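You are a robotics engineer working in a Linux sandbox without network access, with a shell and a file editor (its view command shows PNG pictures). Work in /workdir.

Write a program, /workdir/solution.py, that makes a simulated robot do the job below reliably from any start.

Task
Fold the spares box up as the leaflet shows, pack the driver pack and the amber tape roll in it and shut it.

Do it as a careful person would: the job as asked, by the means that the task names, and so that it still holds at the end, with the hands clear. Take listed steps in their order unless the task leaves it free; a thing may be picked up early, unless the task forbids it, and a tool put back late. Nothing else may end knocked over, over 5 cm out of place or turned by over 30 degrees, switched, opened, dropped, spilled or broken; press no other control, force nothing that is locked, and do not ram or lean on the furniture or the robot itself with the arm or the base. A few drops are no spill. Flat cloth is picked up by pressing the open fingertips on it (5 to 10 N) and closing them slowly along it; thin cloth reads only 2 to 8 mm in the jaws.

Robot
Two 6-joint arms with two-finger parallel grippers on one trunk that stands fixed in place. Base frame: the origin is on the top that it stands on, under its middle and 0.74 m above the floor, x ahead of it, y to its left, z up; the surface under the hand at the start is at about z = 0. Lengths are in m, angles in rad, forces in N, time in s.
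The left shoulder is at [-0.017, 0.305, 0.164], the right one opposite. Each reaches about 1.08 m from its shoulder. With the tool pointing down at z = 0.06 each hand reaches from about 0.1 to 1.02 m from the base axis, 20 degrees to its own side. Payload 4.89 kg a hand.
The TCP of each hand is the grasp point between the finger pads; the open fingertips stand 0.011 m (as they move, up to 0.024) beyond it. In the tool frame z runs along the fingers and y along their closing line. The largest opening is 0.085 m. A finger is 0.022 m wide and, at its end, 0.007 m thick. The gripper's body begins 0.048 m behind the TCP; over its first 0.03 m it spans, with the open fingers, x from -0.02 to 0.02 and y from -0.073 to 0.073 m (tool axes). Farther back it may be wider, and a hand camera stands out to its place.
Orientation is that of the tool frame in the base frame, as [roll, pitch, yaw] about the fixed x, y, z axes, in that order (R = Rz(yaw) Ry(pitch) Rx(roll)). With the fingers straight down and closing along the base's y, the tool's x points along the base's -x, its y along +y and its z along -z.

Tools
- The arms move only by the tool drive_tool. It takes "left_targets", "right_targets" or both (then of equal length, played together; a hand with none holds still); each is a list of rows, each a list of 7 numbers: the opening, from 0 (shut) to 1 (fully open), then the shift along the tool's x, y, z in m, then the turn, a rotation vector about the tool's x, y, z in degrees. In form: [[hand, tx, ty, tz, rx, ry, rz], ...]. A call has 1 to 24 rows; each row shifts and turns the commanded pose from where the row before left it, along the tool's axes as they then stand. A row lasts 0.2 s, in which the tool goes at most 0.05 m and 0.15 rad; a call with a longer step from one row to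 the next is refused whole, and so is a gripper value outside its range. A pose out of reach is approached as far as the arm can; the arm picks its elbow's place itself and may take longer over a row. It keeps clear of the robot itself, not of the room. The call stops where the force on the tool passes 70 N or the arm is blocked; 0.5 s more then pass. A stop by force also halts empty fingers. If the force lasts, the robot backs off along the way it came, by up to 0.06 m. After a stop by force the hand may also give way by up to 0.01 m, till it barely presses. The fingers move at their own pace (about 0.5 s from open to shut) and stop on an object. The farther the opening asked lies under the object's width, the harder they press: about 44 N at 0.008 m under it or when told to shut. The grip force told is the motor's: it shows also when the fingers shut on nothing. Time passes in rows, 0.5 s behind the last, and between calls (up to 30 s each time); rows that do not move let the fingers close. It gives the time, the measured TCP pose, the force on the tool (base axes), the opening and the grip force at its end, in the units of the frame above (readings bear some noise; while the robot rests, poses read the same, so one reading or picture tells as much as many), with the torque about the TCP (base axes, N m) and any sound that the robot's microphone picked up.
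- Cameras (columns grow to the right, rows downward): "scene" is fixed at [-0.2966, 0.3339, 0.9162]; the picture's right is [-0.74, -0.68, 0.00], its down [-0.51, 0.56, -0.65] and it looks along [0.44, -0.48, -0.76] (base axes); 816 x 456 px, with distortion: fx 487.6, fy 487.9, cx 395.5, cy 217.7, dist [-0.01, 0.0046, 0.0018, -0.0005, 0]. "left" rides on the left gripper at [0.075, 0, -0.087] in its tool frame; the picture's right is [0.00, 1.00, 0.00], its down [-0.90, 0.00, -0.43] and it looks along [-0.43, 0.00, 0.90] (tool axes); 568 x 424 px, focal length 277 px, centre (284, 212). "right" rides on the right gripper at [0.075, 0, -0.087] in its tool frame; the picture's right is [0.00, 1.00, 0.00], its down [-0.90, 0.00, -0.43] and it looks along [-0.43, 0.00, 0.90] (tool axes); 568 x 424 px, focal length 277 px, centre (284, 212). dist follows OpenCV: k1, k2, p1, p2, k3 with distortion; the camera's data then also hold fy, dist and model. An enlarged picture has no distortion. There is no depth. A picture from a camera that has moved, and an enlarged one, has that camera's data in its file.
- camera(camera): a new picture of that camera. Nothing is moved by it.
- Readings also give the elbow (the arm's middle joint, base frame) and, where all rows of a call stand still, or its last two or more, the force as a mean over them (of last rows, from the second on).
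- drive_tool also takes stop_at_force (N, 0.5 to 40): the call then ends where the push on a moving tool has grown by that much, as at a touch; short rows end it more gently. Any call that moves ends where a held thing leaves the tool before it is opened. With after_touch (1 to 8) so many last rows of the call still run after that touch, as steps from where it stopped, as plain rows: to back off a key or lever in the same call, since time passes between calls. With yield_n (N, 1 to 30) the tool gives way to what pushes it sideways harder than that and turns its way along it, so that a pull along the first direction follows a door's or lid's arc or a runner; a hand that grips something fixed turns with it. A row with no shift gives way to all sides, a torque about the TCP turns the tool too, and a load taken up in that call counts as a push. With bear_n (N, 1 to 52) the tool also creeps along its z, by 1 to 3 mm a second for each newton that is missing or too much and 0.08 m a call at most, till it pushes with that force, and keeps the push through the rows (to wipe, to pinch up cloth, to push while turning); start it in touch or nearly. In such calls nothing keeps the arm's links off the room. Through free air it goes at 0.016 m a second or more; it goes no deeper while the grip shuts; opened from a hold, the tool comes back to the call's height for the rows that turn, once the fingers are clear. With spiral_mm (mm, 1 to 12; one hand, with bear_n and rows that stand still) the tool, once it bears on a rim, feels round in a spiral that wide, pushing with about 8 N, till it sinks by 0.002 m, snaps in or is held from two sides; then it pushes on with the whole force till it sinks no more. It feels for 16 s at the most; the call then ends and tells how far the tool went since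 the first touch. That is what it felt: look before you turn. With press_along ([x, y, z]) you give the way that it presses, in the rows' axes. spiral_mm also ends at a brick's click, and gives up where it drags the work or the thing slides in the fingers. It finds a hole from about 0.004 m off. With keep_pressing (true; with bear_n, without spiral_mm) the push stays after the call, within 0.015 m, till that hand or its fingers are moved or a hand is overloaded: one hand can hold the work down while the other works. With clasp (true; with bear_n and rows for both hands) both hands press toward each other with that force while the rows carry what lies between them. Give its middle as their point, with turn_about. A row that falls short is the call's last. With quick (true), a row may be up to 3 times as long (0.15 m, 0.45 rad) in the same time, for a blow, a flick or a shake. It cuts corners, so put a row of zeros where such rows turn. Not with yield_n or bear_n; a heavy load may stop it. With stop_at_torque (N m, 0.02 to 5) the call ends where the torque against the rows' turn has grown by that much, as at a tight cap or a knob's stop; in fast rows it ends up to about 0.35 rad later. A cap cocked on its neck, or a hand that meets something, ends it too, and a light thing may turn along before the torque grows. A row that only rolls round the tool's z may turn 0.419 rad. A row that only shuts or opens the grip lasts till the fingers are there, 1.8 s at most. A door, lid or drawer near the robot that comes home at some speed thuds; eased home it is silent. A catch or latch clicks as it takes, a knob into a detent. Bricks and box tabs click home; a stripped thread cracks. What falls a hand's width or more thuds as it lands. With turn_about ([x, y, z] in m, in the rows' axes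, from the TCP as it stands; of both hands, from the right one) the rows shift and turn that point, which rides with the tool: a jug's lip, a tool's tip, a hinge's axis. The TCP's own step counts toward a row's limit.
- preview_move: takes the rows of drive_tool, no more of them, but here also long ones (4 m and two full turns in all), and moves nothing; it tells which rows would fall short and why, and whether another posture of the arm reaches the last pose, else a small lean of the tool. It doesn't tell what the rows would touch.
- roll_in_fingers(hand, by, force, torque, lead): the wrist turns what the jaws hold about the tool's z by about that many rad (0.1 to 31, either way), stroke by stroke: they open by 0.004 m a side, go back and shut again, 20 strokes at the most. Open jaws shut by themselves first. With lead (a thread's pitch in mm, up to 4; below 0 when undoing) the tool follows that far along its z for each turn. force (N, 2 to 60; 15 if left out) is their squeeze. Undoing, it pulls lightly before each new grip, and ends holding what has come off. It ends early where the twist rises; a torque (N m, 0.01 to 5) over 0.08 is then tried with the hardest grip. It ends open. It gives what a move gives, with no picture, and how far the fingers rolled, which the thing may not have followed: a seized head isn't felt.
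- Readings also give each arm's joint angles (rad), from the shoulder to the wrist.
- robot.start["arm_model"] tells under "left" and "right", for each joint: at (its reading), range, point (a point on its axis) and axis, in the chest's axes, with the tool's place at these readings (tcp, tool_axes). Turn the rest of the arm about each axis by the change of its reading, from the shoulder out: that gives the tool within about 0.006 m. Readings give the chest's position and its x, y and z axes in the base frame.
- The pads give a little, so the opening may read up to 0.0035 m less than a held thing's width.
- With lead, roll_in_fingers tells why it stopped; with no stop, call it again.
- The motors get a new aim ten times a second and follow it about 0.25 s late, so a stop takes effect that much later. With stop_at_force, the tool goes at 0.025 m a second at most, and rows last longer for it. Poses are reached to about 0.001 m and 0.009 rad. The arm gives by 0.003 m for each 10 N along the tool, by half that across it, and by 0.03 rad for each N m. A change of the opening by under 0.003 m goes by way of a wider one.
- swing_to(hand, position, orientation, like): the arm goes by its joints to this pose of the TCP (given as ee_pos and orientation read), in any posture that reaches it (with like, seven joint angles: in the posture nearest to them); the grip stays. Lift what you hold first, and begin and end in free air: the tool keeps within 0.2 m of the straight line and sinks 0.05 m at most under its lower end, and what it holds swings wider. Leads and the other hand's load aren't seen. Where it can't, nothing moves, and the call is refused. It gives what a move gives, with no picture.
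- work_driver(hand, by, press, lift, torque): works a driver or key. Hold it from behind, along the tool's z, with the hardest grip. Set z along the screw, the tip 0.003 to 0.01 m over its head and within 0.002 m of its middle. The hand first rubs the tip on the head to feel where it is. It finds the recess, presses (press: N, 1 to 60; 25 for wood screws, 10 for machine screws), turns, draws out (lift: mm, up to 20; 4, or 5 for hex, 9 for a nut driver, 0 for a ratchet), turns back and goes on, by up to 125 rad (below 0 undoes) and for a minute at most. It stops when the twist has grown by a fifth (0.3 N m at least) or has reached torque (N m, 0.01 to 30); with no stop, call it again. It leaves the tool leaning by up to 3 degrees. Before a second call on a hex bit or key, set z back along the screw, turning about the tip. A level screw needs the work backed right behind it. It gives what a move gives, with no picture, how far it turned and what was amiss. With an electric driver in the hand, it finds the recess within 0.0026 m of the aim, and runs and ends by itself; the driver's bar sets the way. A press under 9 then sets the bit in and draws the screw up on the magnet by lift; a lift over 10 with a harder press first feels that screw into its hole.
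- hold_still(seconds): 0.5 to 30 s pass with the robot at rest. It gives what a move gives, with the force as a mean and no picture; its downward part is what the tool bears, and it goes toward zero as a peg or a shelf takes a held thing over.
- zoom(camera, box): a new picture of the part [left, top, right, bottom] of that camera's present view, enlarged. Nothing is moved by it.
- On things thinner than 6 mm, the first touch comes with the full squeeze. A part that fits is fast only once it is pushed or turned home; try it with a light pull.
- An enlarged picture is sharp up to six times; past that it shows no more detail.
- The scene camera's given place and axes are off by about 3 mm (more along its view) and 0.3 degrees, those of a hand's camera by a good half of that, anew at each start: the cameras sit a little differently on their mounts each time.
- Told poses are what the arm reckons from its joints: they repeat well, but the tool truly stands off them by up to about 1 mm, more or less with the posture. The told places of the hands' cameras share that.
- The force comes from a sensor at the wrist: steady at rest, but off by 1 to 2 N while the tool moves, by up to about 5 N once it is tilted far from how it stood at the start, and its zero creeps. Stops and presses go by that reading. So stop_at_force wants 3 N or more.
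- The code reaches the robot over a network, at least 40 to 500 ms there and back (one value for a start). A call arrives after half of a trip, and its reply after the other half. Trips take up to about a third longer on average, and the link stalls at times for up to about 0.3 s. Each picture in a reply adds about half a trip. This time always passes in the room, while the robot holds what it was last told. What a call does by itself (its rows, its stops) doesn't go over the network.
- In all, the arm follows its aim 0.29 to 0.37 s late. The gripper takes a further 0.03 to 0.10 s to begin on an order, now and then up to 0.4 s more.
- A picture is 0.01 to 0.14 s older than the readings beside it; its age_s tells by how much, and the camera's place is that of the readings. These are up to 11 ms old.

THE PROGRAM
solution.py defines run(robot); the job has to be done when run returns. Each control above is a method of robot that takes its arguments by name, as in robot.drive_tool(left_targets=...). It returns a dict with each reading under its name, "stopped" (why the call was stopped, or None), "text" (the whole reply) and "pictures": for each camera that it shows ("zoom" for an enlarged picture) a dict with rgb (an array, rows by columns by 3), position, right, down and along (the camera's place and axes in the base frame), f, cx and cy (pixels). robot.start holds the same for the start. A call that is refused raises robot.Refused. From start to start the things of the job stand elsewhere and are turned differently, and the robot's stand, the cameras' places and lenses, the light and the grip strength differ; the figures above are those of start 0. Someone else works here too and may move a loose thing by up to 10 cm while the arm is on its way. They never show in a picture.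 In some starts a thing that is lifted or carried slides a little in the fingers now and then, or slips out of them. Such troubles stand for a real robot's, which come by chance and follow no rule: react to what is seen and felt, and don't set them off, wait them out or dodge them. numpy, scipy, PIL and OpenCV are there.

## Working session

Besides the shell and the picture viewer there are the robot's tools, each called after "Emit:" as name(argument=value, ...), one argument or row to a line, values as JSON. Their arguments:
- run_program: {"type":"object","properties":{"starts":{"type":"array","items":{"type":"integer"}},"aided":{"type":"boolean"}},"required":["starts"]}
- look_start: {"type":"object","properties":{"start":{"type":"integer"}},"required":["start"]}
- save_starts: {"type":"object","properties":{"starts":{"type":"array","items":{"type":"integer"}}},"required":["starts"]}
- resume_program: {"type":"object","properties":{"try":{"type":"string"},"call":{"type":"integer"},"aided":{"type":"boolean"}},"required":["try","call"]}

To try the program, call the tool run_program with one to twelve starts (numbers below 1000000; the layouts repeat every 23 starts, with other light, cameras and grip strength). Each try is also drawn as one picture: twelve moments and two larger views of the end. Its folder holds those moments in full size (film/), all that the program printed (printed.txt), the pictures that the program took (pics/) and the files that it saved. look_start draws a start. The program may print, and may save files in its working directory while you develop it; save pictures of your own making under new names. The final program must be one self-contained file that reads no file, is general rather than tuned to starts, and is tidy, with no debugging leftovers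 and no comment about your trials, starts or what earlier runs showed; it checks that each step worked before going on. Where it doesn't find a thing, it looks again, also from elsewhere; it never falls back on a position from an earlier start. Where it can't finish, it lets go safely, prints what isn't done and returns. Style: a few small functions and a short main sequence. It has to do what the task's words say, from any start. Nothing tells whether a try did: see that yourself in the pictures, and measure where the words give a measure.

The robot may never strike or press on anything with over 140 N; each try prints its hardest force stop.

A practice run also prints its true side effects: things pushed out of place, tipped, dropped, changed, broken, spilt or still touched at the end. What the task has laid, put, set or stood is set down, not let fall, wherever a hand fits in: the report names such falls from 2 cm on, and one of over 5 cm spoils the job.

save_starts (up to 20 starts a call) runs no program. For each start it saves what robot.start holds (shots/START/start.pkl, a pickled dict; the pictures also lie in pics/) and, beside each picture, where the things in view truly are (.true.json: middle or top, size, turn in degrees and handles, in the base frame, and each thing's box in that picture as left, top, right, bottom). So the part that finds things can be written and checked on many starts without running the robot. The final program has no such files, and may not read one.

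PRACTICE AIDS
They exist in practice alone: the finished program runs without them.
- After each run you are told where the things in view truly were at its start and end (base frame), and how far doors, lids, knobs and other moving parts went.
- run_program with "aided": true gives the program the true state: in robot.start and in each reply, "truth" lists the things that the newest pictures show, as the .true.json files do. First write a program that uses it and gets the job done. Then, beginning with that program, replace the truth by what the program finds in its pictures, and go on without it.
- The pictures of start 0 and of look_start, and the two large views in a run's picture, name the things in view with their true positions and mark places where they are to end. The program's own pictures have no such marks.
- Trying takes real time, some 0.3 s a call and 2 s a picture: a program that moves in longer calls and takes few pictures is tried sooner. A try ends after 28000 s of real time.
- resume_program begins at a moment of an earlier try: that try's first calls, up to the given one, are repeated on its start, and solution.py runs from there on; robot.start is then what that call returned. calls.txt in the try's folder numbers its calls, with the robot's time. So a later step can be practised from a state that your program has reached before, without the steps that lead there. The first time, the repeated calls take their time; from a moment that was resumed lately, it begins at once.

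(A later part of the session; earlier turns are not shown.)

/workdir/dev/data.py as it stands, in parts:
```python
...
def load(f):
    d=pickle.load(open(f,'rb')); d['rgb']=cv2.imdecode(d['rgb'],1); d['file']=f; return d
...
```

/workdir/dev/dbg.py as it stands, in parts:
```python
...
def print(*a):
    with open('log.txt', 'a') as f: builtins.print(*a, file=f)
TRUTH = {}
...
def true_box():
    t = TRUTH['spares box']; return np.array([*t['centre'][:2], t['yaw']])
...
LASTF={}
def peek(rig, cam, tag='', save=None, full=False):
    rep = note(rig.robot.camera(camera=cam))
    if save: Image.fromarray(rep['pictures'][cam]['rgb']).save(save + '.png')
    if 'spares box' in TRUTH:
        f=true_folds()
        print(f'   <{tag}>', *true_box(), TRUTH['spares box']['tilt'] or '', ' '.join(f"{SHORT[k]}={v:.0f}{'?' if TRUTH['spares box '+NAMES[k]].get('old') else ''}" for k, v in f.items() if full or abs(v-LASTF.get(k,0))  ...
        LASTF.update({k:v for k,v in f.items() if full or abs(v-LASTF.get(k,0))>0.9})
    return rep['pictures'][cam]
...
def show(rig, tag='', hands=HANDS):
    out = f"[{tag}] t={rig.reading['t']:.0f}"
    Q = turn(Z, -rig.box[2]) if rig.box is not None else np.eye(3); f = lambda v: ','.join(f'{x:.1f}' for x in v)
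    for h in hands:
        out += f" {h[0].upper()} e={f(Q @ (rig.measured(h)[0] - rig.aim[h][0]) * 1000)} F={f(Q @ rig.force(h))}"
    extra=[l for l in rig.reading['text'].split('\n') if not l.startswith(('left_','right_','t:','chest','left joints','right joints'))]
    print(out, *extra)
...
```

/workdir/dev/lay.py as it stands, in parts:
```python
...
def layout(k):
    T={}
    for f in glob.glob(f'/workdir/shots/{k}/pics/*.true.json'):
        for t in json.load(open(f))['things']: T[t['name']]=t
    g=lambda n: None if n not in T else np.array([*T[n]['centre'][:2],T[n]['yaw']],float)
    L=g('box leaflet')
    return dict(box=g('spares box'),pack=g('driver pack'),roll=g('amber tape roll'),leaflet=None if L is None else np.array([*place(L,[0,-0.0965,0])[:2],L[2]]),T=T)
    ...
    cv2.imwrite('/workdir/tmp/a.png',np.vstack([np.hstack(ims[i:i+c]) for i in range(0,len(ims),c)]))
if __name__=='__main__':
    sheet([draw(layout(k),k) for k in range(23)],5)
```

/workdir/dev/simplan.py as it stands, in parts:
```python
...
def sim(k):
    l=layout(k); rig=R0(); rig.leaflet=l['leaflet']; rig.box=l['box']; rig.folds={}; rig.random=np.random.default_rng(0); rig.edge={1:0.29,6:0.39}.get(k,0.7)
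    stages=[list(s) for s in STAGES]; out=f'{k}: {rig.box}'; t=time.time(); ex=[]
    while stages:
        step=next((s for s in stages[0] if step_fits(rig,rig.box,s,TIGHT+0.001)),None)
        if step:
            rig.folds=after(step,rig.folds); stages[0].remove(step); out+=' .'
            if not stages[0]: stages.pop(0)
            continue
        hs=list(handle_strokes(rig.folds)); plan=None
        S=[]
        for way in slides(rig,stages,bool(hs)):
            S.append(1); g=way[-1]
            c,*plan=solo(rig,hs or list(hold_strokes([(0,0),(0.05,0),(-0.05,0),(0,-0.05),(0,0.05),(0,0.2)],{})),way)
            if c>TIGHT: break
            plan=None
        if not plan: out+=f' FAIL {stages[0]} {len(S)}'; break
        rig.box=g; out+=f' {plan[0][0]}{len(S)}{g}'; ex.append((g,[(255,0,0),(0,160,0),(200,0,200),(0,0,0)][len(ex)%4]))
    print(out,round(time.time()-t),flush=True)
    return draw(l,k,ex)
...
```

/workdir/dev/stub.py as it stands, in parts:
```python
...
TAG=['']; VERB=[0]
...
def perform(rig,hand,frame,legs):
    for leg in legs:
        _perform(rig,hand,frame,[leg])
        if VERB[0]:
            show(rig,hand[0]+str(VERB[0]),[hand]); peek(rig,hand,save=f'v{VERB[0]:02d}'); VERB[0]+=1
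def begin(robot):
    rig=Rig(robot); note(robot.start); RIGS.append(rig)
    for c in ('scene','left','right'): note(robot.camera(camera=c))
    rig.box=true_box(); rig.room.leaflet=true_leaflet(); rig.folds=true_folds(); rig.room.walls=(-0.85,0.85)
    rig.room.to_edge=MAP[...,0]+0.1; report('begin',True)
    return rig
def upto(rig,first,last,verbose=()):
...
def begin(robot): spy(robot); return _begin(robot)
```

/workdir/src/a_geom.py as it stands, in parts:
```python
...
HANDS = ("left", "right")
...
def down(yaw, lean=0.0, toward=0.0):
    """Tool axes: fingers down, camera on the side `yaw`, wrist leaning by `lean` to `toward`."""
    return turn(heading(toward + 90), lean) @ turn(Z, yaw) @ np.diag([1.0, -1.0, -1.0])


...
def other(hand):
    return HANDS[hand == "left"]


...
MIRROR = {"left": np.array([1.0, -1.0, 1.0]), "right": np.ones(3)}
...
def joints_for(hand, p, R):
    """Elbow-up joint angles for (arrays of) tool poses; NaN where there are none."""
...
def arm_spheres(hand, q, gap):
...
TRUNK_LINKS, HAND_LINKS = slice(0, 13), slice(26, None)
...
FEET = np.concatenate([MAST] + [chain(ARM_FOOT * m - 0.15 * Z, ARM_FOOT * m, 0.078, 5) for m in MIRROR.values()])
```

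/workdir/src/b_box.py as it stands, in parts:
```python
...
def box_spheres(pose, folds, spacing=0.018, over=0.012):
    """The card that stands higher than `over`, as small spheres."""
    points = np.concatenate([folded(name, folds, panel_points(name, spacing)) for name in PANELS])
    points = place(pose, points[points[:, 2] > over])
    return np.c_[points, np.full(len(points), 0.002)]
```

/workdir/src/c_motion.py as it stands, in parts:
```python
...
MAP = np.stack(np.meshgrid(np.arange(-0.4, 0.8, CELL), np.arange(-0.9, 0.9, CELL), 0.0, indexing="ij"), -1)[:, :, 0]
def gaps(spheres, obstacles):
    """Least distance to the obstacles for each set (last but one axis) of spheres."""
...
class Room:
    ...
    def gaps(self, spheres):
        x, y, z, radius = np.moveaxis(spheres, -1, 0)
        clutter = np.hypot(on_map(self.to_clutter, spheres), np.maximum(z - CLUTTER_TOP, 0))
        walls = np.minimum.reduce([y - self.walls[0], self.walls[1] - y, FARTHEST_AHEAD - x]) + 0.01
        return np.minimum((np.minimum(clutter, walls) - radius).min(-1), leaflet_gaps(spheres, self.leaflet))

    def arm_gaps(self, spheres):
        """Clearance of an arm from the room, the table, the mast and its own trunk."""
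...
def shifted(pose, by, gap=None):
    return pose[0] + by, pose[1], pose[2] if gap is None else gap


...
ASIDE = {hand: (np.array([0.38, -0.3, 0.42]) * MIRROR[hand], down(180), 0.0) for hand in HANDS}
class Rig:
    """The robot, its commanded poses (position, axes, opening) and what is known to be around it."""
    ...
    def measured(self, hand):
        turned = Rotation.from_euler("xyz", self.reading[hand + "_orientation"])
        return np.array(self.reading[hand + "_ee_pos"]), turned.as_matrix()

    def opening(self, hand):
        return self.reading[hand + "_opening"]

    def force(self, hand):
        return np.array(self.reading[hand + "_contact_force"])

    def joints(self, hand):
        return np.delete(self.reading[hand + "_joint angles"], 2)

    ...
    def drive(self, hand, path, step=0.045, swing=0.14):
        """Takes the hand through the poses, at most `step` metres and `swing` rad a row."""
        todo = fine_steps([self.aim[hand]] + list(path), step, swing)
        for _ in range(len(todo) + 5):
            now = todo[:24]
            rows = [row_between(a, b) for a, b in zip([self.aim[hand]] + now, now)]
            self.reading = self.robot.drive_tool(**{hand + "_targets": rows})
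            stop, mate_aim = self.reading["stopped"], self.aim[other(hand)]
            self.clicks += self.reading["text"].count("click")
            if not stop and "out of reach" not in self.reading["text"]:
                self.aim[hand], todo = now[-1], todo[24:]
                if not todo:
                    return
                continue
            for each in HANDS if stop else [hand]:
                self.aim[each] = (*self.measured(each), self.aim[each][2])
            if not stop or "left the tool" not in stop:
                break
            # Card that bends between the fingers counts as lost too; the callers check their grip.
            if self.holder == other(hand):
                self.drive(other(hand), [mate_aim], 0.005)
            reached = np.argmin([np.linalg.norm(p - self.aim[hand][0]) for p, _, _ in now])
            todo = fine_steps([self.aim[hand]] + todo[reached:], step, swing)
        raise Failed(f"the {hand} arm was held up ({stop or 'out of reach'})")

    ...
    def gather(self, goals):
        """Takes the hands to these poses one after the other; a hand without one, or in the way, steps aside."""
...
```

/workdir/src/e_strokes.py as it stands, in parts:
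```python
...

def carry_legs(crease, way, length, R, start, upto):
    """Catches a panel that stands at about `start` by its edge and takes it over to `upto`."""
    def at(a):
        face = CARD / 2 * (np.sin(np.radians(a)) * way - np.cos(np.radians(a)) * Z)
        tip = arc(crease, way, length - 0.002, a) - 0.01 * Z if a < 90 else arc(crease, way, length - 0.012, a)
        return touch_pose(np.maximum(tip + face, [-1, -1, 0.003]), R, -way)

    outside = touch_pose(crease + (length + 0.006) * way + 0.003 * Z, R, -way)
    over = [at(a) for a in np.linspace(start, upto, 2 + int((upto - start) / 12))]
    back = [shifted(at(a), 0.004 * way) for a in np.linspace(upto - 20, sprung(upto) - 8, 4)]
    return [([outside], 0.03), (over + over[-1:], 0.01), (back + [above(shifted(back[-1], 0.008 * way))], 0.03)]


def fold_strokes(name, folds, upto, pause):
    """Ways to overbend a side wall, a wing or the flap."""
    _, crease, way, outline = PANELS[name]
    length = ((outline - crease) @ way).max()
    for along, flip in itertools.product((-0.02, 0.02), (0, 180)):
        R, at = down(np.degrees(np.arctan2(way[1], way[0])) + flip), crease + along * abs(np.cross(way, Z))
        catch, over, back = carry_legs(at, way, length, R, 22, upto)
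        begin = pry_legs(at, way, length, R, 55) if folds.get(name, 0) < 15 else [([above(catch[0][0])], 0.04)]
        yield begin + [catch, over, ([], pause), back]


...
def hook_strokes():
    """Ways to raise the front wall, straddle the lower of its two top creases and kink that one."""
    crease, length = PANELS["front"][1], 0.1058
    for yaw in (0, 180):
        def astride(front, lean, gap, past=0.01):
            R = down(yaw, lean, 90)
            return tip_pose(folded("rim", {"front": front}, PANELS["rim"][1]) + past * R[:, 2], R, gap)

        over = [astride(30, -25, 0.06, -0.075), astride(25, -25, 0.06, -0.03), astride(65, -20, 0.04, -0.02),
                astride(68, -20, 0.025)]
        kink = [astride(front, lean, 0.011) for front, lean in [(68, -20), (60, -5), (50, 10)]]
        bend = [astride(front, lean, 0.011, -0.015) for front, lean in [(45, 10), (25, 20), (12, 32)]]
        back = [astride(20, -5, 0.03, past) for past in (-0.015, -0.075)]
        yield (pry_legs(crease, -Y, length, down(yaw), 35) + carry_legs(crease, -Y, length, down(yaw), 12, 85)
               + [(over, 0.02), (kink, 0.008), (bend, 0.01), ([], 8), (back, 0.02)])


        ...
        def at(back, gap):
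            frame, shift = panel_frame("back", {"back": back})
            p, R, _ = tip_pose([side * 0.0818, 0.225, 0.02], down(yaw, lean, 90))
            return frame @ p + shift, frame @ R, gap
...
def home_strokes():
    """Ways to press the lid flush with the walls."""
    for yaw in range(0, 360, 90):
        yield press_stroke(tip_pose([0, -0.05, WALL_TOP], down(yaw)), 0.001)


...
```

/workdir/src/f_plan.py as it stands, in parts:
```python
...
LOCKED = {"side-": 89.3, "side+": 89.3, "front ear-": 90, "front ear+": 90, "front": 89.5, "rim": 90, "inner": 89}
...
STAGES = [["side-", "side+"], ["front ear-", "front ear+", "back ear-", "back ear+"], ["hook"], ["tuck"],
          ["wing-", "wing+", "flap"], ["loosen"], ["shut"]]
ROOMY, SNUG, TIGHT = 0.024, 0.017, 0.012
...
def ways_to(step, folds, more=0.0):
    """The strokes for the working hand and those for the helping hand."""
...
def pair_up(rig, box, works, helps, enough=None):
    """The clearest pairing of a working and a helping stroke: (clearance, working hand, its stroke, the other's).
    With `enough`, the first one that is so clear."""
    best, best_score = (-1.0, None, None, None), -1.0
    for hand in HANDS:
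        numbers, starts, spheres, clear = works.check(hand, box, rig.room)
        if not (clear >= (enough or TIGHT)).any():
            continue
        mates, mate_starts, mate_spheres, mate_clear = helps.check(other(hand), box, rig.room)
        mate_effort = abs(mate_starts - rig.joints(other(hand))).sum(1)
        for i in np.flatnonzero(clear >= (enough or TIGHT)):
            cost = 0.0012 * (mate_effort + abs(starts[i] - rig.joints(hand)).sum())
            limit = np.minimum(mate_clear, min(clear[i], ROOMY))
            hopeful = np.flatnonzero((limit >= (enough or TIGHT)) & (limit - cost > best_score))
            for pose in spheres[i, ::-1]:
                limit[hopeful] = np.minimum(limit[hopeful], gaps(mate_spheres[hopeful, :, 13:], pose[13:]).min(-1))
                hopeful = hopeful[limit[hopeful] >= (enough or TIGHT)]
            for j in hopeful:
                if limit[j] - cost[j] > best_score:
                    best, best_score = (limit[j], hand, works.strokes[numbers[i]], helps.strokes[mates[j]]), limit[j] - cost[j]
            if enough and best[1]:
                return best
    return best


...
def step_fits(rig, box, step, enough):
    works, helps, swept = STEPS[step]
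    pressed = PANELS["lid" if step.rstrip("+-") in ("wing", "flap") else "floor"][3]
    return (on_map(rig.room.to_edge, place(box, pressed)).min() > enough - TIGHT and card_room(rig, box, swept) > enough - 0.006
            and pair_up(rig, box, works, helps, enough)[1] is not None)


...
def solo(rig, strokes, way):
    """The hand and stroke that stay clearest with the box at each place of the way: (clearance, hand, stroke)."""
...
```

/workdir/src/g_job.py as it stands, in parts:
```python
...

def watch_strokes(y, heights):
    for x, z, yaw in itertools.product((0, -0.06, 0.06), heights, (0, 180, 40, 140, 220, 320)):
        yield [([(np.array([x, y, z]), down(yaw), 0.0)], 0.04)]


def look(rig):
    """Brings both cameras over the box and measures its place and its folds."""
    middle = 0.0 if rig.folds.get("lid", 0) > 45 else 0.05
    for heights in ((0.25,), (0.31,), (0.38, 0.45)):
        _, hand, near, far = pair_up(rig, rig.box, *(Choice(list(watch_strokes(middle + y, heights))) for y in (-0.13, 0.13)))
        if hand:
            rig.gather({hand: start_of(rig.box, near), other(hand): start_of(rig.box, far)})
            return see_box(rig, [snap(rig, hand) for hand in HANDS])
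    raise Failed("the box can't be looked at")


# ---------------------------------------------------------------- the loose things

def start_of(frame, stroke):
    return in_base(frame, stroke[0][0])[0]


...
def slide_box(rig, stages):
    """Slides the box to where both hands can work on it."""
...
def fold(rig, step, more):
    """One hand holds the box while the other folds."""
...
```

```bash
cd /workdir && python3 - <<'E'
s=open('src/e_strokes.py').read()
s=s.replace('''def carry_legs(crease, way, length, R, start, upto):
    """Catches a panel that stands at about `start` by its edge and takes it over to `upto`."""''','''def carry_legs(crease, way, length, R, upto):
    """Gets under the edge of a panel that stands off the table and takes it over to `upto`."""''')
s=s.replace('''    over = [at(a) for a in np.linspace(start, upto, 2 + int((upto - start) / 12))]''','''    over = [at(a) for a in np.linspace(np.degrees(0.012 / length), upto, 2 + int(upto / 13))]''')
s=s.replace("(length + 0.006) * way + 0.003 * Z, R, -way)","(length + 0.006) * way + 0.0015 * Z, R, -way)")
s=s.replace("carry_legs(at, way, length, R, 22, upto)","carry_legs(at, way, length, R, upto)").replace("down(yaw), 35) + carry_legs(crease, -Y, length, down(yaw), 12, 85)","down(yaw), 48) + carry_legs(crease, -Y, length, down(yaw), 85)")
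open('src/e_strokes.py','w').write(s)
s=open('dev/dbg.py').read()
s=s.replace('''out = f"[{tag}] t={rig.reading['t']:.0f}"''','''out = f"{tag}"''').replace("f'{x:.1f}' for x in v","f'{round(x)}' for x in v").replace('''f" {h[0].upper()} e=''','''f" e=''')
s=s.replace('''print(f'   <{tag}>', *true_box(), TRUTH['spares box']['tilt'] or '',''','''b=tuple(true_box()); print(f'   <{tag}>', *(b if b!=LASTF.get('b') else ()), LASTF.update(b=b) or TRUTH['spares box']['tilt'] or '',''')
open('dev/dbg.py','w').write(s)
E
dev/b stub t2 zz
```

```text
(no output)
```

Emit:
resume_program(
  try="049_start4",
  call=123,
  aided=true,
)

```text
start 4: the program ran to its end; ended at 396 s after 89 calls; force stops 0; side effects: none; picture: runs/051_start4/film.png
truly, at the start (base frame, m): spares box middle [0.248, -0.04, 0.002], turned 160.0 degrees; spares box inside top [0.248, -0.042, 0.003], turned 160.0 degrees; amber tape roll middle [0.004, 0.179, 0.008], turned 50.0 degrees; box leaflet middle [0.564, -0.037, 0.133], turned -85.0 degrees; spares box left front ear middle [0.39, 0.022, 0.002], turned to -0.0 degrees (shut 90.0, open 0.0); spares box left side middle [0.354, -0.079, 0.002], turned to 0.0 degrees (shut 90.0, open 0.0); spares box left back ear middle [0.317, -0.179, 0.002], turned to 0.0 degrees (shut 90.0, open 0.0); spares box front wall middle [0.285, 0.06, 0.002], turned to -0.0 degrees (shut 90.0, open 0.0); spares box wall top middle [0.295, 0.087, 0.002], turned to -0.0 degrees (shut 90.0, open 0.0); spares box inner wall middle [0.305, 0.114, 0.002], turned to -0.0 degrees (shut 90.0, open 0.0); spares box left lid wing middle [0.271, -0.275, 0.002], turned to 0.0 degrees (shut 90.0, open 0.0); spares box back wall middle [0.211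, -0.141, 0.002], turned to -0.0 degrees (shut 90.0, open 0.0)
truly, at the end (base frame, m): spares box middle [0.25, -0.041, 0.002], turned 161.0 degrees; driver pack middle [0.224, 0.221, 0.009], turned 68.0 degrees; spares box inside top [0.249, -0.043, 0.003], turned 161.0 degrees; amber tape roll middle [0.004, 0.179, 0.008], turned 50.0 degrees; spares box wall top middle [0.275, 0.033, 0.052], turned to 94.0 degrees (shut 90.0, open 0.0); spares box front wall middle [0.276, 0.036, 0.027], turned to 89.5 degrees (shut 90.0, open 0.0); spares box inner wall middle [0.274, 0.03, 0.027], turned to 85.2 degrees (shut 90.0, open 0.0); spares box left back ear middle [0.279, -0.135, 0.027], turned to 86.4 degrees (shut 90.0, open 0.0); spares box left side middle [0.332, -0.069, 0.027], turned to 89.7 degrees (shut 90.0, open 0.0); spares box right side middle [0.168, -0.013, 0.027], turned to 89.7 degrees (shut 90.0, open 0.0); spares box left lid wing middle [0.278, -0.275, 0.002], turned to 0.1 degrees (shut 90.0, open 0.0); spares box lid middle [0.183, -0.239, 0.002], turned to 0.0 degrees (shut 90.0, open 0.0); spares box back wall middle [0.215, -0.143, 0.002], turned to -0.0 degrees (shut 90.0, open 0.0); spares box right back ear middle [0.17, -0.097, 0.027], turned to 88.8 degrees (shut 90.0, open 0.0); spares box lid flap middle [0.152, -0.332, 0.002], turned to -0.0 degrees (shut 90.0, open 0.0); spares box right lid wing middle [0.085, -0.21, 0.002], turned to 0.0 degrees (shut 90.0, open 0.0)
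truly, parts that move: spares box left front ear turns from 90 (shut) to 0 (open) degrees: -0 at the start, -0 to 96.8 on the way, 89.6 at the end; spares box left side turns from 90 (shut) to 0 (open) degrees: 0 at the start, 0 to 90.6 on the way, 89.7 at the end; spares box left back ear turns from 90 (shut) to 0 (open) degrees: 0 at the start, 0 to 86.7 on the way, 86.4 at the end; spares box front wall turns from 90 (shut) to 0 (open) degrees: -0 at the start, -0 to 90.5 on the way, 89.5 at the end; spares box wall top turns from 90 (shut) to 0 (open) degrees: -0 at the start, -0 to 96.9 on the way, 94 at the end; spares box inner wall turns from 90 (shut) to 0 (open) degrees: -0 at the start, -0 to 105.9 on the way, 85.2 at the end; spares box left lid wing turns from 90 (shut) to 0 (open) degrees: 0 at the start, 0 to 0.1 on the way, 0.1 at the end; spares box back wall turns from 90 (shut) to 0 (open) degrees: -0 at the start, -0 to 3.8 on the way, -0 at the end
```

```bash
cd /workdir && dev/l | uniq
```

```text
## /workdir/runs/051_start4
   <begin> 0.25 -0.042 161.0  S-=85 S+=84 FE-=83 FE+=83 BE-=87 BE+=89 FR=0 RIM=1 IN=1 BK=0 LID=-0 W+=0
## hook
r1 e=0,1,0 F=0,0,-1 | 0.25 -0.042 161.0  
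r2 e=0,1,10 F=1,7,28 |  
l3 e=0,0,-1 F=-1,-1,0 |  
l4 e=-1,-2,0 F=-2,-5,1 |  FR=29 RIM=23 IN=13
l5 e=0,0,-1 F=0,-1,0 |  FR=9 RIM=8 IN=1
l6 e=-1,0,-1 F=0,-1,0 |  
l7 e=0,-1,-1 F=-1,-2,0 | 4 S-=83 FE-=86 FE+=86 FR=73 RIM=16 IN=7 BK=4
l8 e=-1,-1,-1 F=0,-1,-1 |  FE-=83 FE+=83 FR=35 RIM=9 IN=1 BK=-0
l9 e=0,0,-1 F=-1,-1,0 |  S+=82 FR=55 RIM=12 IN=4
l10 e=-1,1,0 F=0,5,2 | 0.251 -0.041 161.0  FR=47 RIM=40 IN=12
    ! stopped in row 5 (left hand): the held thing left the tool; the comman
l11 e=-1,0,2 F=2,-5,7 | 0.25 -0.041 161.0  FR=30 RIM=82 IN=10
l12 e=-1,0,1 F=1,-4,6 |  RIM=84 IN=8
l13 e=0,0,1 F=-1,-1,0 |  FR=31 RIM=48 IN=1
r14 e=0,0,-1 F=-1,0,-1 |  
r15 e=0,1,0 F=0,0,-1 |  
   <look t=346> 0.25 -0.041 161.0  
## tuck
r1 e=1,0,0 F=0,1,3 |  
r2 e=0,0,9 F=8,7,38 |  
l3 e=0,0,0 F=0,-1,1 |  S-=82 S+=81 FE-=91 FE+=91 FR=82 RIM=67 IN=5
l4 e=0,0,1 F=-2,-1,4 |  S-=86 S+=86 FE-=97 FE+=98 FR=84 RIM=80 IN=11
l5 e=0,0,0 F=-1,0,4 |  S-=90 S+=90 FE-=93 FE+=94 RIM=92
    ! stopped in row 2 (left hand): the held thing left the tool; the comman
l6 e=0,1,1 F=-1,2,5 |  FE-=89 FE+=89 RIM=88 IN=29
l7 e=0,0,0 F=-1,1,4 |  FR=86 RIM=84 IN=49
    ! stopped in row 1 (left hand): the held thing left the tool; the comman
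l8 e=0,0,0 F=-1,4,0 |  FR=88 RIM=92
l9 e=0,1,0 F=-1,2,2 | 0.251 -0.041 161.0  RIM=97 IN=54
l10 e=0,-1,3 F=3,-3,11 | 0.251 -0.04 161.0  S-=89 S+=89 FR=90 RIM=74 IN=106
l11 e=0,-1,-1 F=0,-1,0 |  RIM=79 IN=100
    !  heard: click, click
l12 e=0,1,13 F=8,-1,37 heard: click, click |  RIM=94 IN=86
l13 e=1,-1,-1 F=0,-1,0 |  
l14 e=0,-1,0 F=0,-1,0 |  
r15 e=0,1,-1 F=0,1,2 | 0.25 -0.041 161.0  
r16 e=0,0,-1 F=0,0,2 |  
   <look t=395> 0.25 -0.041 161.0  
```

```bash
cd /workdir && cat > dev/t2.py <<'E'
def run(robot):
    rig=begin(robot)
    upto(rig,'wing-','shut',['loosen','shut'])
    _,hand,stroke=solo(rig,list(home_strokes()),[rig.box])
    rig.gather({hand:start_of(rig.box,stroke)}); VERB[0]=50; perform(rig,hand,rig.box,stroke); TAG[0]='home'; look(rig)
E
dev/b stub t2 zz; tail -1 runs/051_start4/calls.txt
```

```text
212 395.8 s camera
```

Emit:
resume_program(
  try="051_start4",
  call=212,
  aided=true,
)

```text
start 4: the program ran to its end; ended at 408 s after 8 calls; force stops 0; side effects: none; picture: runs/052_start4/film.png
truly, at the start (base frame, m): spares box middle [0.248, -0.04, 0.002], turned 160.0 degrees; spares box inside top [0.248, -0.042, 0.003], turned 160.0 degrees; amber tape roll middle [0.004, 0.179, 0.008], turned 50.0 degrees; box leaflet middle [0.564, -0.037, 0.133], turned -85.0 degrees; spares box left front ear middle [0.39, 0.022, 0.002], turned to -0.0 degrees (shut 90.0, open 0.0); spares box left side middle [0.354, -0.079, 0.002], turned to 0.0 degrees (shut 90.0, open 0.0); spares box left back ear middle [0.317, -0.179, 0.002], turned to 0.0 degrees (shut 90.0, open 0.0); spares box front wall middle [0.285, 0.06, 0.002], turned to -0.0 degrees (shut 90.0, open 0.0); spares box wall top middle [0.295, 0.087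, 0.002], turned to -0.0 degrees (shut 90.0, open 0.0); spares box inner wall middle [0.305, 0.114, 0.002], turned to -0.0 degrees (shut 90.0, open 0.0); spares box left lid wing middle [0.271, -0.275, 0.002], turned to 0.0 degrees (shut 90.0, open 0.0); spares box back wall middle [0.211, -0.141, 0.002], turned to -0.0 degrees (shut 90.0, open 0.0)
truly, at the end (base frame, m): spares box middle [0.25, -0.041, 0.002], turned 161.0 degrees; driver pack middle [0.224, 0.221, 0.009], turned 68.0 degrees; spares box inside top [0.249, -0.043, 0.003], turned 161.0 degrees; amber tape roll middle [0.004, 0.179, 0.008], turned 50.0 degrees; spares box left lid wing middle [0.278, -0.275, 0.002], turned to 0.1 degrees (shut 90.0, open 0.0); spares box left back ear middle [0.279, -0.135, 0.027], turned to 86.4 degrees (shut 90.0, open 0.0); spares box lid middle [0.183, -0.239, 0.002], turned to 0.0 degrees (shut 90.0, open 0.0); spares box back wall middle [0.215, -0.143, 0.002], turned to -0.0 degrees (shut 90.0, open 0.0); spares box lid flap middle [0.152, -0.332, 0.002], turned to -0.0 degrees (shut 90.0, open 0.0); spares box left side middle [0.332, -0.069, 0.027], turned to 89.7 degrees (shut 90.0, open 0.0); spares box right back ear middle [0.17, -0.097, 0.027], turned to 88.8 degrees (shut 90.0, open 0.0); spares box right lid wing middle [0.085, -0.21, 0.002], turned to 0.0 degrees (shut 90.0, open 0.0); spares box right side middle [0.168, -0.013, 0.027], turned to 89.7 degrees (shut 90.0, open 0.0); spares box wall top middle [0.275, 0.033, 0.052], turned to 94.0 degrees (shut 90.0, open 0.0); spares box inner wall middle [0.274, 0.03, 0.027], turned to 85.2 degrees (shut 90.0, open 0.0); spares box front wall middle [0.276, 0.036, 0.027], turned to 89.5 degrees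 (shut 90.0, open 0.0)
truly, parts that move: spares box left front ear turns from 90 (shut) to 0 (open) degrees: -0 at the start, -0 to 96.8 on the way, 89.6 at the end; spares box left side turns from 90 (shut) to 0 (open) degrees: 0 at the start, 0 to 90.6 on the way, 89.7 at the end; spares box left back ear turns from 90 (shut) to 0 (open) degrees: 0 at the start, 0 to 86.7 on the way, 86.4 at the end; spares box front wall turns from 90 (shut) to 0 (open) degrees: -0 at the start, -0 to 90.5 on the way, 89.5 at the end; spares box wall top turns from 90 (shut) to 0 (open) degrees: -0 at the start, -0 to 96.9 on the way, 94 at the end; spares box inner wall turns from 90 (shut) to 0 (open) degrees: -0 at the start, -0 to 105.9 on the way, 85.2 at the end; spares box left lid wing turns from 90 (shut) to 0 (open) degrees: 0 at the start, 0 to 0.1 on the way, 0.1 at the end; spares box back wall turns from 90 (shut) to 0 (open) degrees: -0 at the start, -0 to 3.8 on the way, -0 at the end
```

```bash
cd /workdir && dev/l | uniq
```

```text
## /workdir/runs/052_start4
   <begin> 0.25 -0.041 161.0  S-=90 S+=90 FE-=90 FE+=90 BE-=86 BE+=89 FR=90 RIM=94 IN=85 BK=-0 LID=0 W-=0 W+=0 FL=-0
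## wing-
Traceback (most recent call last):
  File "solution.py", line 1040, in run
    try: _run(robot)
         ~~~~^^^^^^^
  File "solution.py", line 1034, in run
    upto(rig,'wing-','shut',['loosen','shut'])
    ~~~~^^^^^^^^^^^^^^^^^^^^^^^^^^^^^^^^^^^^^^
  File "solution.py", line 1020, in upto
    VERB[0]=int(step in verbose); fold(rig,step,0); VERB[0]=0; stages[0].remove(step); stages=[s for s in stages if s]
                                  ~~~~^^^^^^^^^^^^
  File "solution.py", line 924, in fold
    rig.gather({hand: start_of(rig.box, stroke), helper: start_of(rig.box, hold)})
    ~~~~~~~~~~^^^^^^^^^^^^^^^^^^^^^^^^^^^^^^^^^^^^^^^^^^^^^^^^^^^^^^^^^^^^^^^^^^^^
  File "solution.py", line 404, in gather
    raise Failed("the arms have no clear way")
<run_path>.Failed: the arms have no clear way

t: 406.8
right joints allow a turn about the tool's z of: [2.618, -3.316]
left aim [0.38 0.3  0.42] [-0.0441 -0.3939  1.6921  1.2982  1.5708 -0.0441]
right aim [ 0.3176 -0.2779  0.1083] [ 0.0312 -0.4233  2.533   2.1098  1.5708  0.3628]
```

```bash
cd /workdir/dev && cat > fake.py <<'E'
import sys,json,glob,pickle,time,traceback,multiprocessing as mp
exec(open('/workdir/dev/lay.py').read().split("if __name__")[0])
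np.set_printoptions(precision=2,suppress=True,linewidth=200)
class Fake:
    class Refused(Exception): pass
    def __init__(s,k):
        d=pickle.load(open(f'/workdir/shots/{k}/start.pkl','rb')); s.t=0; s.calls=0
        s.P={h:(np.array(d[h+'_ee_pos']),Rotation.from_euler('xyz',d[h+'_orientation']).as_matrix(),0.085) for h in HANDS}; s.start=s.rep()
    def rep(s):
        r={'stopped':None,'text':'click','t':s.t}
        for h,(p,R,g) in s.P.items():
            q=joints_for(h,p,R)
            r.update({h+'_ee_pos':p,h+'_orientation':Rotation.from_matrix(R).as_euler('xyz'),h+'_opening':g,h+'_contact_force':[0,0,20],h+'_joint angles':np.insert(q,2,0)})
        return r
    def drive_tool(s,**k):
        for h in HANDS:
            for row in k.get(h+'_targets',[]):
                p,R,g=s.P[h]; s.P[h]=(p+R@row[1:4],R@Rotation.from_rotvec(np.radians(row[4:])).as_matrix(),row[0]*0.085); s.t+=0.2
        s.t+=0.7; s.calls+=1; return s.rep()
    def hold_still(s,seconds): s.t+=seconds; return s.rep()
def make(k):
    l=layout(k); rig=Rig(Fake(k)); rig.box=l['box']; rig.room.leaflet=l['leaflet']; y=l['box'][1]
    if k in (1,6):
        rig.room.walls=(-1.5,{1:0.535,6:0.78}[k]); rig.room.to_edge={1:0.29,6:0.39}[k]-MAP[...,0]; rig.room.leaflet=np.array({1:(-0.17,-0.25,95),6:(-0.04,0,85)}[k],float)
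    else:
        w={12:-0.58,14:-0.58}.get(k,max(y-0.72,-0.92)); rig.room.walls=(w,1.5); rig.room.to_edge=np.minimum(MAP[...,0]+0.1,w+1.42-MAP[...,1])
        rig.room.to_clutter=np.hypot(np.maximum(0.54-MAP[...,0],0),np.maximum(MAP[...,1]-(w+0.3),0))
    for h in HANDS: rig.drive(h,[shifted(rig.aim[h],(0.42-rig.aim[h][0][2])*Z,0.0)])
    return rig,l
def snap(rig,h): pass
def see_box(rig,v): rig.box=rig.box+rig.random.normal(size=3)*[0.001,0.001,0.3]
def confirm(rig,s): pass
def sim(k):
    rig,l=make(k); stages=[list(s) for s in STAGES]; out=f'{k}: {rig.box}'; t=time.time()
    try:
        look(rig)
        for n in range(25):
            if not stages: break
            step=next((s for s in stages[0] if step_fits(rig,rig.box,s,TIGHT+0.001)),None)
            if step: fold(rig,step,0); stages[0].remove(step); stages=[s for s in stages if s]; out+='.'
            else: slide_box(rig,stages); out+=f' {rig.box}'
            look(rig)
    except Exception as e:
        out+=f' FAIL {step} {e!r} {[f.name for f in traceback.extract_tb(e.__traceback__)][1:]}'
    print(out,'cpu',round(time.time()-t),'t',round(rig.robot.t),flush=True)
if __name__=='__main__':
    with mp.Pool(2) as p: p.map(sim,[int(a) for a in sys.argv[1:]] or range(23),1)
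E
export OMP_NUM_THREADS=1; cat > /tmp/q.py <<'E'
exec(open('/workdir/dev/fake.py').read().split("if __name__==")[0])
rig,l=make(4); rig.box=np.array([0.25,-0.041,161]); rig.folds={**LOCKED,'back ear-':86,'back ear+':89}
look(rig)
c,hand,stroke,hold=pair_up(rig,rig.box,*map(Choice,ways_to('wing-',rig.folds,0))); print(c,hand)
for h,s in ((hand,stroke),(other(hand),hold)):
    g=start_of(rig.box,s); q=joints_for(h,*g[:2]); print(h,g[0],g[1][:,2],q,rig.room.arm_gaps(arm_spheres(h,q,0)))
    for z in (0.13,0.18,0.25,0.33):
        q=joints_for(h,np.r_[g[0][:2],z],g[1]); S=arm_spheres(h,q,0); print(z,rig.room.arm_gaps(S),gaps(S,arm_spheres(other(h),joints_for(other(h),*ASIDE[other(h)][:2]),0)))
E
python3 /tmp/q.py
```

```text
0.024 right
right [ 0.32 -0.28  0.11] [ 0.  0. -1.] [ 0.03 -0.42  2.53  2.11  1.57  0.36] 0.09958249007480174
0.13 0.1056514569564942 0.4043390284522326
0.18 0.127338717416568 0.4043390284522326
0.25 0.14885298305154082 0.4043390284522326
0.33 0.14897749962674356 0.4043390284522326
left [ 0.1  -0.25  0.11] [ 0.35 -0.12 -0.93] [ 1.44  0.51  1.65  2.34  1.91 -0.49] 0.04961832954039004
0.13 0.05058063955996277 -0.06619930683658794
0.18 0.05486864296600878 -0.05315059889833537
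0.25 0.06111553667829374 -0.02671719247563167
0.33 0.06923022505815755 -0.0038335329994924235
```

```bash
cd /workdir && sed -i 's/gaps(mate_spheres\[hopeful, :, 13:\], pose\[13:\])/gaps(mate_spheres[hopeful], pose)/' src/f_plan.py && cd dev && time OMP_NUM_THREADS=1 python3 fake.py 2>&1 | sed 's/  */ /g' | cut -c1-230
```

```text
0: [ 0.1 -0.2 -158. ] [ 0.1 -0.17 -157.81]. [ 0.14 -0.2 -198.18] FAIL None Failed("the box can't be looked at") ['look'] cpu 2 t 113
1: [ 0.02 -0.24 -18. ] [ 0.12 -0.22 -18.16]... [ 0.15 -0.1 -19.37].. [ 0.18 -0.13 -83.51]... [ 0.14 0.12 -168.23] FAIL None Failed("the box can't be looked at") ['look'] cpu 17 t 501
2: [ 0.15 -0.07 175. ]. [ 0.27 0.04 156.84]......... [ 0.27 0.04 180.97]... cpu 20 t 541
3: [ 0.18 -0.08 -146. ] [ 0.23 -0.1 -145.33]....... [ 0.24 -0.16 -153.52]... [ 0.25 -0.16 -133.85]... cpu 12 t 601
4: [ 0.25 -0.04 160. ].......... [ 0.23 -0.09 190.36]... cpu 8 t 545
6: [ 0.22 0. -37. ]. [ 0.26 -0.06 -77.38]....... [ 0.24 -0.06 -10.01]..... cpu 15 t 565
5: [ 0.09 -0.18 -158. ] [ 0.09 -0.16 -157.81].... [ 0.14 -0.17 -152.87]. [ 0.12 -0.15 -218.23].. [ 0.13 -0.16 -209.14]. [ 0.18 0.03 -182.75].. [ 0.16 0.09 -164.26].. [ 0.18 -0. -164.63]. cpu 17 t 708
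10: [ 0.2 -0.15 -161. ]..... [ 0.33 0.18 -219.09]........ cpu 7 t 576
11: [ 0.09 -0.2 150. ] [ 0.14 -0.18 149.79] FAIL None Failed("the box can't be looked at") ['look'] cpu 3 t 28
9: [ 0.23 0. 156. ] [ 0.23 -0.16 156.19]..... [ 0.29 -0.09 180.29]..... [ 0.28 -0.01 162.42]... cpu 18 t 602
12: [ 0.08 0.16 -179. ] [ 0.18 0.18 -178.81]..... [ 0.23 0.06 -201.29].... [ 0.32 0.24 -196.14].... cpu 16 t 601
14: [ 0.08 0.23 158. ] [ 0.24 -0.18 158.19]..... [ 0.25 0.02 166.84].... [ 0.23 0.06 184.63].... cpu 18 t 594
15: [ 0.19 -0.01 -166. ]. [ 0.36 0.14 -207.71]............ cpu 11 t 548
16: [ 0.17 -0.06 -178. ]. [ 0.3 0.1 -194. ]............ cpu 12 t 542
20: [ 0.17 -0.14 162. ].... [ 0.34 0.23 143.12]......... cpu 7 t 541
18: [ 0.16 -0.04 173. ]. [ 0.24 -0.08 181.58]...... [ 0.29 -0.1 184.59]... [ 0.27 0.04 203.8 ]... cpu 20 t 587
22: [ 0.23 -0.12 -173. ]..... [ 0.3 0.02 -183.17]........ cpu 9 t 546
21: [ 0.06 -0.17 -157. ]... [ 0.16 -0.09 -201.39]..... [ 0.3 0.22 -209.48]..... cpu 12 t 607
multiprocessing.pool.RemoteTraceback: 
"""
Traceback (most recent call last):
 File "/workdir/dev/fake.py", line 36, in sim
 look(rig)
 ~~~~^^^^^
 File "src", line 860, in look
Failed: the box can't be looked at

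During handling of the above exception, another exception occurred:

Traceback (most recent call last):
 File "/workdir/dev/fake.py", line 44, in sim
 out+=f' FAIL {step} {e!r} {[f.name for f in traceback.extract_tb(e.__traceback__)][1:]}'
 ^^^^
UnboundLocalError: cannot access local variable 'step' where it is not associated with a value
"""

The above exception was the direct cause of the following exception:

Traceback (most recent call last):
 File "/workdir/dev/fake.py", line 47, in <module>
 with mp.Pool(2) as p: p.map(sim,[int(a) for a in sys.argv[1:]] or range(23),1)
 ~~~~~^^^^^^^^^^^^^^^^^^^^^^^^^^^^^^^^^^^^^^^^^^^^^^^^^^^
UnboundLocalError: cannot access local variable 'step' where it is not associated with a value
real	1m54.387s
user	3m44.184s
sys	0m0.333s
```

```bash
cd /workdir && cat >> src/f_plan.py <<'E'


def viewpoints(hand):
    """Poses to look from: places, axes, joint angles and the arm's spheres."""
    grid = np.array(list(itertools.product(np.arange(0.08, 0.5, 0.06), np.arange(-0.72, 0.35, 0.07), (0.25, 0.36), range(0, 360, 45))))
    places, axes = grid[:, :3] * MIRROR[hand], np.array([down(yaw) for yaw in grid[:, 3]])
    q = joints_for(hand, places, axes)
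    usable = ~np.isnan(q).any(1)
    return places[usable], axes[usable], q[usable], arm_spheres(hand, q[usable], 0.0)


VIEWPOINTS = {hand: viewpoints(hand) for hand in HANDS}


def watch_poses(rig, points, whim=0.0):
    """For both hands, poses that together show the points from near by; `whim` mixes chance in."""
    sides = []
    for hand in HANDS:
        places, axes, q, spheres = VIEWPOINTS[hand]
        eyes = places + axes @ CAMERA_PLACE
        rays = (points - eyes[:, None]) @ axes @ CAMERA_AXES.T
        u, v = rays[..., 0] / rays[..., 2], rays[..., 1] / rays[..., 2]
        sight = ((abs(u) < 0.92) & (abs(v) < 0.68) & ~behind_fingers(u, v + 0.05, 0.0)) / np.linalg.norm(rays, axis=-1) ** 0.5
        cost = 0.02 * abs(q - rig.joints(hand)).max(1) + whim * rig.random.random(len(q))
        best = np.argsort(cost - sight.mean(1) + 9 * (rig.room.arm_gaps(spheres) < 0.03))[:250]
        best = best[rig.room.arm_gaps(spheres[best]) >= 0.03]
        free = [~screened(eyes[i], points, np.r_[FEET, spheres[i, TRUNK_LINKS]]) for i in best]
        sides.append((best, sight[best] * free, cost[best]))
    (lefts, a, cost_a), (rights, b, cost_b) = sides
    score = (np.maximum(a[:, None], b) + 0.3 * np.minimum(a[:, None], b)).mean(-1) - cost_a[:, None] - cost_b
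    for i, j in zip(*np.unravel_index(np.argsort(-score, axis=None), score.shape)):
        picks = dict(zip(HANDS, (lefts[i], rights[j])))
        if gaps(*(VIEWPOINTS[hand][3][k] for hand, k in picks.items())) > 0.04:
            return {hand: (VIEWPOINTS[hand][0][k], VIEWPOINTS[hand][1][k], 0.0) for hand, k in picks.items()}
    return ASIDE
E
cat > src/d_vision.py <<'E'


# ---------------------------------------------------------------- pictures

CAMERA_PLACE = np.array([0.075, 0, -0.087])
CAMERA_AXES = np.array([[0, 1, 0], [-0.903, 0, -0.43], [-0.43, 0, 0.903]])


def behind_fingers(u, v, gap):
    """Whether a hand's own fingers may cover the ray with these slopes to the right and down."""
    return v > 0.05 + 0.7 * np.maximum(abs(u) - 0.1 - 5 * gap, 0)


def screened(eye, points, spheres):
    """Which points the spheres hide from the eye."""
    rays, centres = points - eye, spheres[:, :3] - eye
    length = np.linalg.norm(rays, axis=-1, keepdims=True)
    ahead = rays / length @ centres.T
    nearest = np.clip(ahead, 0, length)
    return ((centres ** 2).sum(1) - 2 * nearest * ahead + nearest ** 2 < spheres[:, 3] ** 2).any(-1)
E
python3 - <<'E'
s=open('src/g_job.py').read()
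old=s[s.index('def watch_strokes'):s.index('# ---------------------------------------------------------------- the loose')]
new='''def look(rig):
    """Brings both cameras over the box and measures its place and its folds."""
    rig.gather(watch_poses(rig, box_spheres(rig.box, rig.folds, 0.1, 0)[:, :3]))
    return see_box(rig, [snap(rig, hand) for hand in HANDS])


'''
open('src/g_job.py','w').write(s.replace(old,new))
s=open('dev/fake.py').read()
open('dev/fake.py','w').write(s.replace("t=time.time()\n    try","t=time.time(); step=None\n    try"))
E
cd dev && time OMP_NUM_THREADS=1 python3 fake.py 0 1 7 8 11 13 17 19 2>&1 | sed 's/  */ /g' | cut -c1-230; cd ..; dev/b stub t2 zz
```

```text
0: [ 0.1 -0.2 -158. ] FAIL None Failed('there is no room to fold the box') ['slide_box'] cpu 1 t 10
7: [ 0.07 -0.16 -180. ] [ 0.16 -0.17 -180.24]. [ 0.18 -0.18 -178.33]... [ 0.33 0.19 -224.03]...... [ 0.34 0.2 -220.64]... cpu 26 t 639
1: [ 0.02 -0.24 -18. ] [ 0.15 -0.15 -17.7 ]... [ 0.15 -0.18 15.01].. [ 0.18 -0.08 0.87]. [ 0.19 -0.08 89.6 ].. [ 0.21 -0.01 154.26].. [ 0.18 0.16 182.41].. [ 0.14 -0.22 256.56]. cpu 29 t 720
8: [ 0.09 -0.16 168. ] [ 0.25 0.06 168.3 ].......... [ 0.26 0.06 179.58]... cpu 17 t 578
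11: [ 0.09 -0.2 150. ] [ 0.12 -0.18 150.44]... [ 0.22 -0.08 164. ]..... [ 0.33 0.18 138.52]..... cpu 22 t 632
13: [ 0.03 -0.17 176. ] [ 0.19 -0.14 176.44].... [ 0.25 0.06 162.63]...... [ 0.27 0.11 146.64]... cpu 18 t 612
17: [ 0.13 -0.17 169. ]. [ 0.25 0.03 160.39]......... [ 0.27 0.02 181.1 ]... cpu 23 t 592
19: [ 0.19 -0.16 157. ].... [ 0.33 0.16 137.15]......... cpu 13 t 604
real	1m15.729s
user	2m22.596s
sys	0m5.144s
```

Emit:
resume_program(
  try="051_start4",
  call=212,
  aided=true,
)

```text
start 4: the program ran to its end; ended at 410 s after 11 calls; force stops 0; side effects: none; picture: runs/053_start4/film.png
truly, at the start (base frame, m): spares box middle [0.248, -0.04, 0.002], turned 160.0 degrees; spares box inside top [0.248, -0.042, 0.003], turned 160.0 degrees; amber tape roll middle [0.004, 0.179, 0.008], turned 50.0 degrees; box leaflet middle [0.564, -0.037, 0.133], turned -85.0 degrees; spares box left front ear middle [0.39, 0.022, 0.002], turned to -0.0 degrees (shut 90.0, open 0.0); spares box left side middle [0.354, -0.079, 0.002], turned to 0.0 degrees (shut 90.0, open 0.0); spares box left back ear middle [0.317, -0.179, 0.002], turned to 0.0 degrees (shut 90.0, open 0.0); spares box front wall middle [0.285, 0.06, 0.002], turned to -0.0 degrees (shut 90.0, open 0.0); spares box wall top middle [0.295, 0.087, 0.002], turned to -0.0 degrees (shut 90.0, open 0.0); spares box inner wall middle [0.305, 0.114, 0.002], turned to -0.0 degrees (shut 90.0, open 0.0); spares box left lid wing middle [0.271, -0.275, 0.002], turned to 0.0 degrees (shut 90.0, open 0.0); spares box back wall middle [0.211, -0.141, 0.002], turned to -0.0 degrees (shut 90.0, open 0.0)
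truly, at the end (base frame, m): spares box middle [0.25, -0.041, 0.002], turned 161.0 degrees; driver pack middle [0.224, 0.221, 0.009], turned 68.0 degrees; spares box inside top [0.249, -0.043, 0.003], turned 161.0 degrees; amber tape roll middle [0.004, 0.179, 0.008], turned 50.0 degrees; spares box lid middle [0.183, -0.239, 0.002], turned to 0.0 degrees (shut 90.0, open 0.0); spares box right lid wing middle [0.085, -0.21, 0.002], turned to 0.0 degrees (shut 90.0, open 0.0); spares box lid flap middle [0.152, -0.332, 0.002], turned to -0.0 degrees (shut 90.0, open 0.0); spares box left lid wing middle [0.278, -0.275, 0.002], turned to 0.1 degrees (shut 90.0, open 0.0); spares box back wall middle [0.215, -0.143, 0.002], turned to -0.0 degrees (shut 90.0, open 0.0); spares box left back ear middle [0.279, -0.135, 0.027], turned to 86.4 degrees (shut 90.0, open 0.0); spares box left side middle [0.332, -0.069, 0.027], turned to 89.7 degrees (shut 90.0, open 0.0); spares box right side middle [0.168, -0.013, 0.027], turned to 89.7 degrees (shut 90.0, open 0.0); spares box inner wall middle [0.274, 0.03, 0.027], turned to 85.2 degrees (shut 90.0, open 0.0); box leaflet middle [0.564, -0.037, 0.133], turned -85.0 degrees
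truly, parts that move: spares box left front ear turns from 90 (shut) to 0 (open) degrees: -0 at the start, -0 to -0 on the way, -0 at the end; spares box left side turns from 90 (shut) to 0 (open) degrees: 0 at the start, 0 to 89.7 on the way, 89.7 at the end; spares box left back ear turns from 90 (shut) to 0 (open) degrees: 0 at the start, 0 to 86.4 on the way, 86.4 at the end; spares box front wall turns from 90 (shut) to 0 (open) degrees: -0 at the start, -0 to 89.5 on the way, 89.5 at the end; spares box wall top turns from 90 (shut) to 0 (open) degrees: -0 at the start, -0 to 94 on the way, 94 at the end; spares box inner wall turns from 90 (shut) to 0 (open) degrees: -0 at the start, -0 to 85.2 on the way, 85.2 at the end; spares box left lid wing turns from 90 (shut) to 0 (open) degrees: 0 at the start, 0 to 0.1 on the way, 0.1 at the end; spares box back wall turns from 90 (shut) to 0 (open) degrees: -0 at the start, -0 to -0 on the way, -0 at the end
```

```bash
cd /workdir && dev/l | uniq
```

```text
## /workdir/runs/053_start4
   <begin> 0.25 -0.041 161.0  S-=90 S+=90 BE-=86 BE+=89 FR=90 RIM=94 IN=85 BK=-0 LID=0 W-=0 W+=0 FL=-0
## wing-
solution.py", line 1079, in run
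    upto(rig,'wing-','shut',['loosen','shut'])
    ~~~~^^^^^^^^^^^^^^^^^^^^^^^^^^^^^^^^^^^^^^
  File "solution.py", line 1065, in upto
    VERB[0]=int(step in verbose); fold(rig,step,0); VERB[0]=0; stages[0].remove(step); stages=[s for s in stages if s]
                                  ~~~~^^^^^^^^^^^^
  File "solution.py", line 976, in fold
    perform(rig, helper, rig.box, hold[:2])
    ~~~~~~~^^^^^^^^^^^^^^^^^^^^^^^^^^^^^^^^
  File "solution.py", line 1049, in perform
    _perform(rig,hand,frame,[leg])
    ~~~~~~~~^^^^^^^^^^^^^^^^^^^^^^
  File "solution.py", line 917, in perform
    rig.drive(hand, in_base(frame, poses), amount)
    ~~~~~~~~~^^^^^^^^^^^^^^^^^^^^^^^^^^^^^^^^^^^^^
  File "solution.py", line 332, in drive
    raise Failed(f"the {hand} arm was held up ({stop or 'out of reach'})")
<run_path>.Failed: the right arm was held up (out of reach)

t: 408.7
right hand out of reach, approached as far as the arm can: row 2 (row 2: the arm would meet the robot's body; short by 0.004 m and 0.0 rad)
right joints allow a turn about the tool's z of: [1.047, -5.061]
left aim [ 0.3176 -0.2779  0.1083] [ 1.0361  0.6799  1.2675  1.9475  1.5708 -2.4371]
right aim [ 0.1265 -0.2644  0.0386] [ 0.863  -0.4593  2.7758  2.154   1.9225  2.0063]
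```

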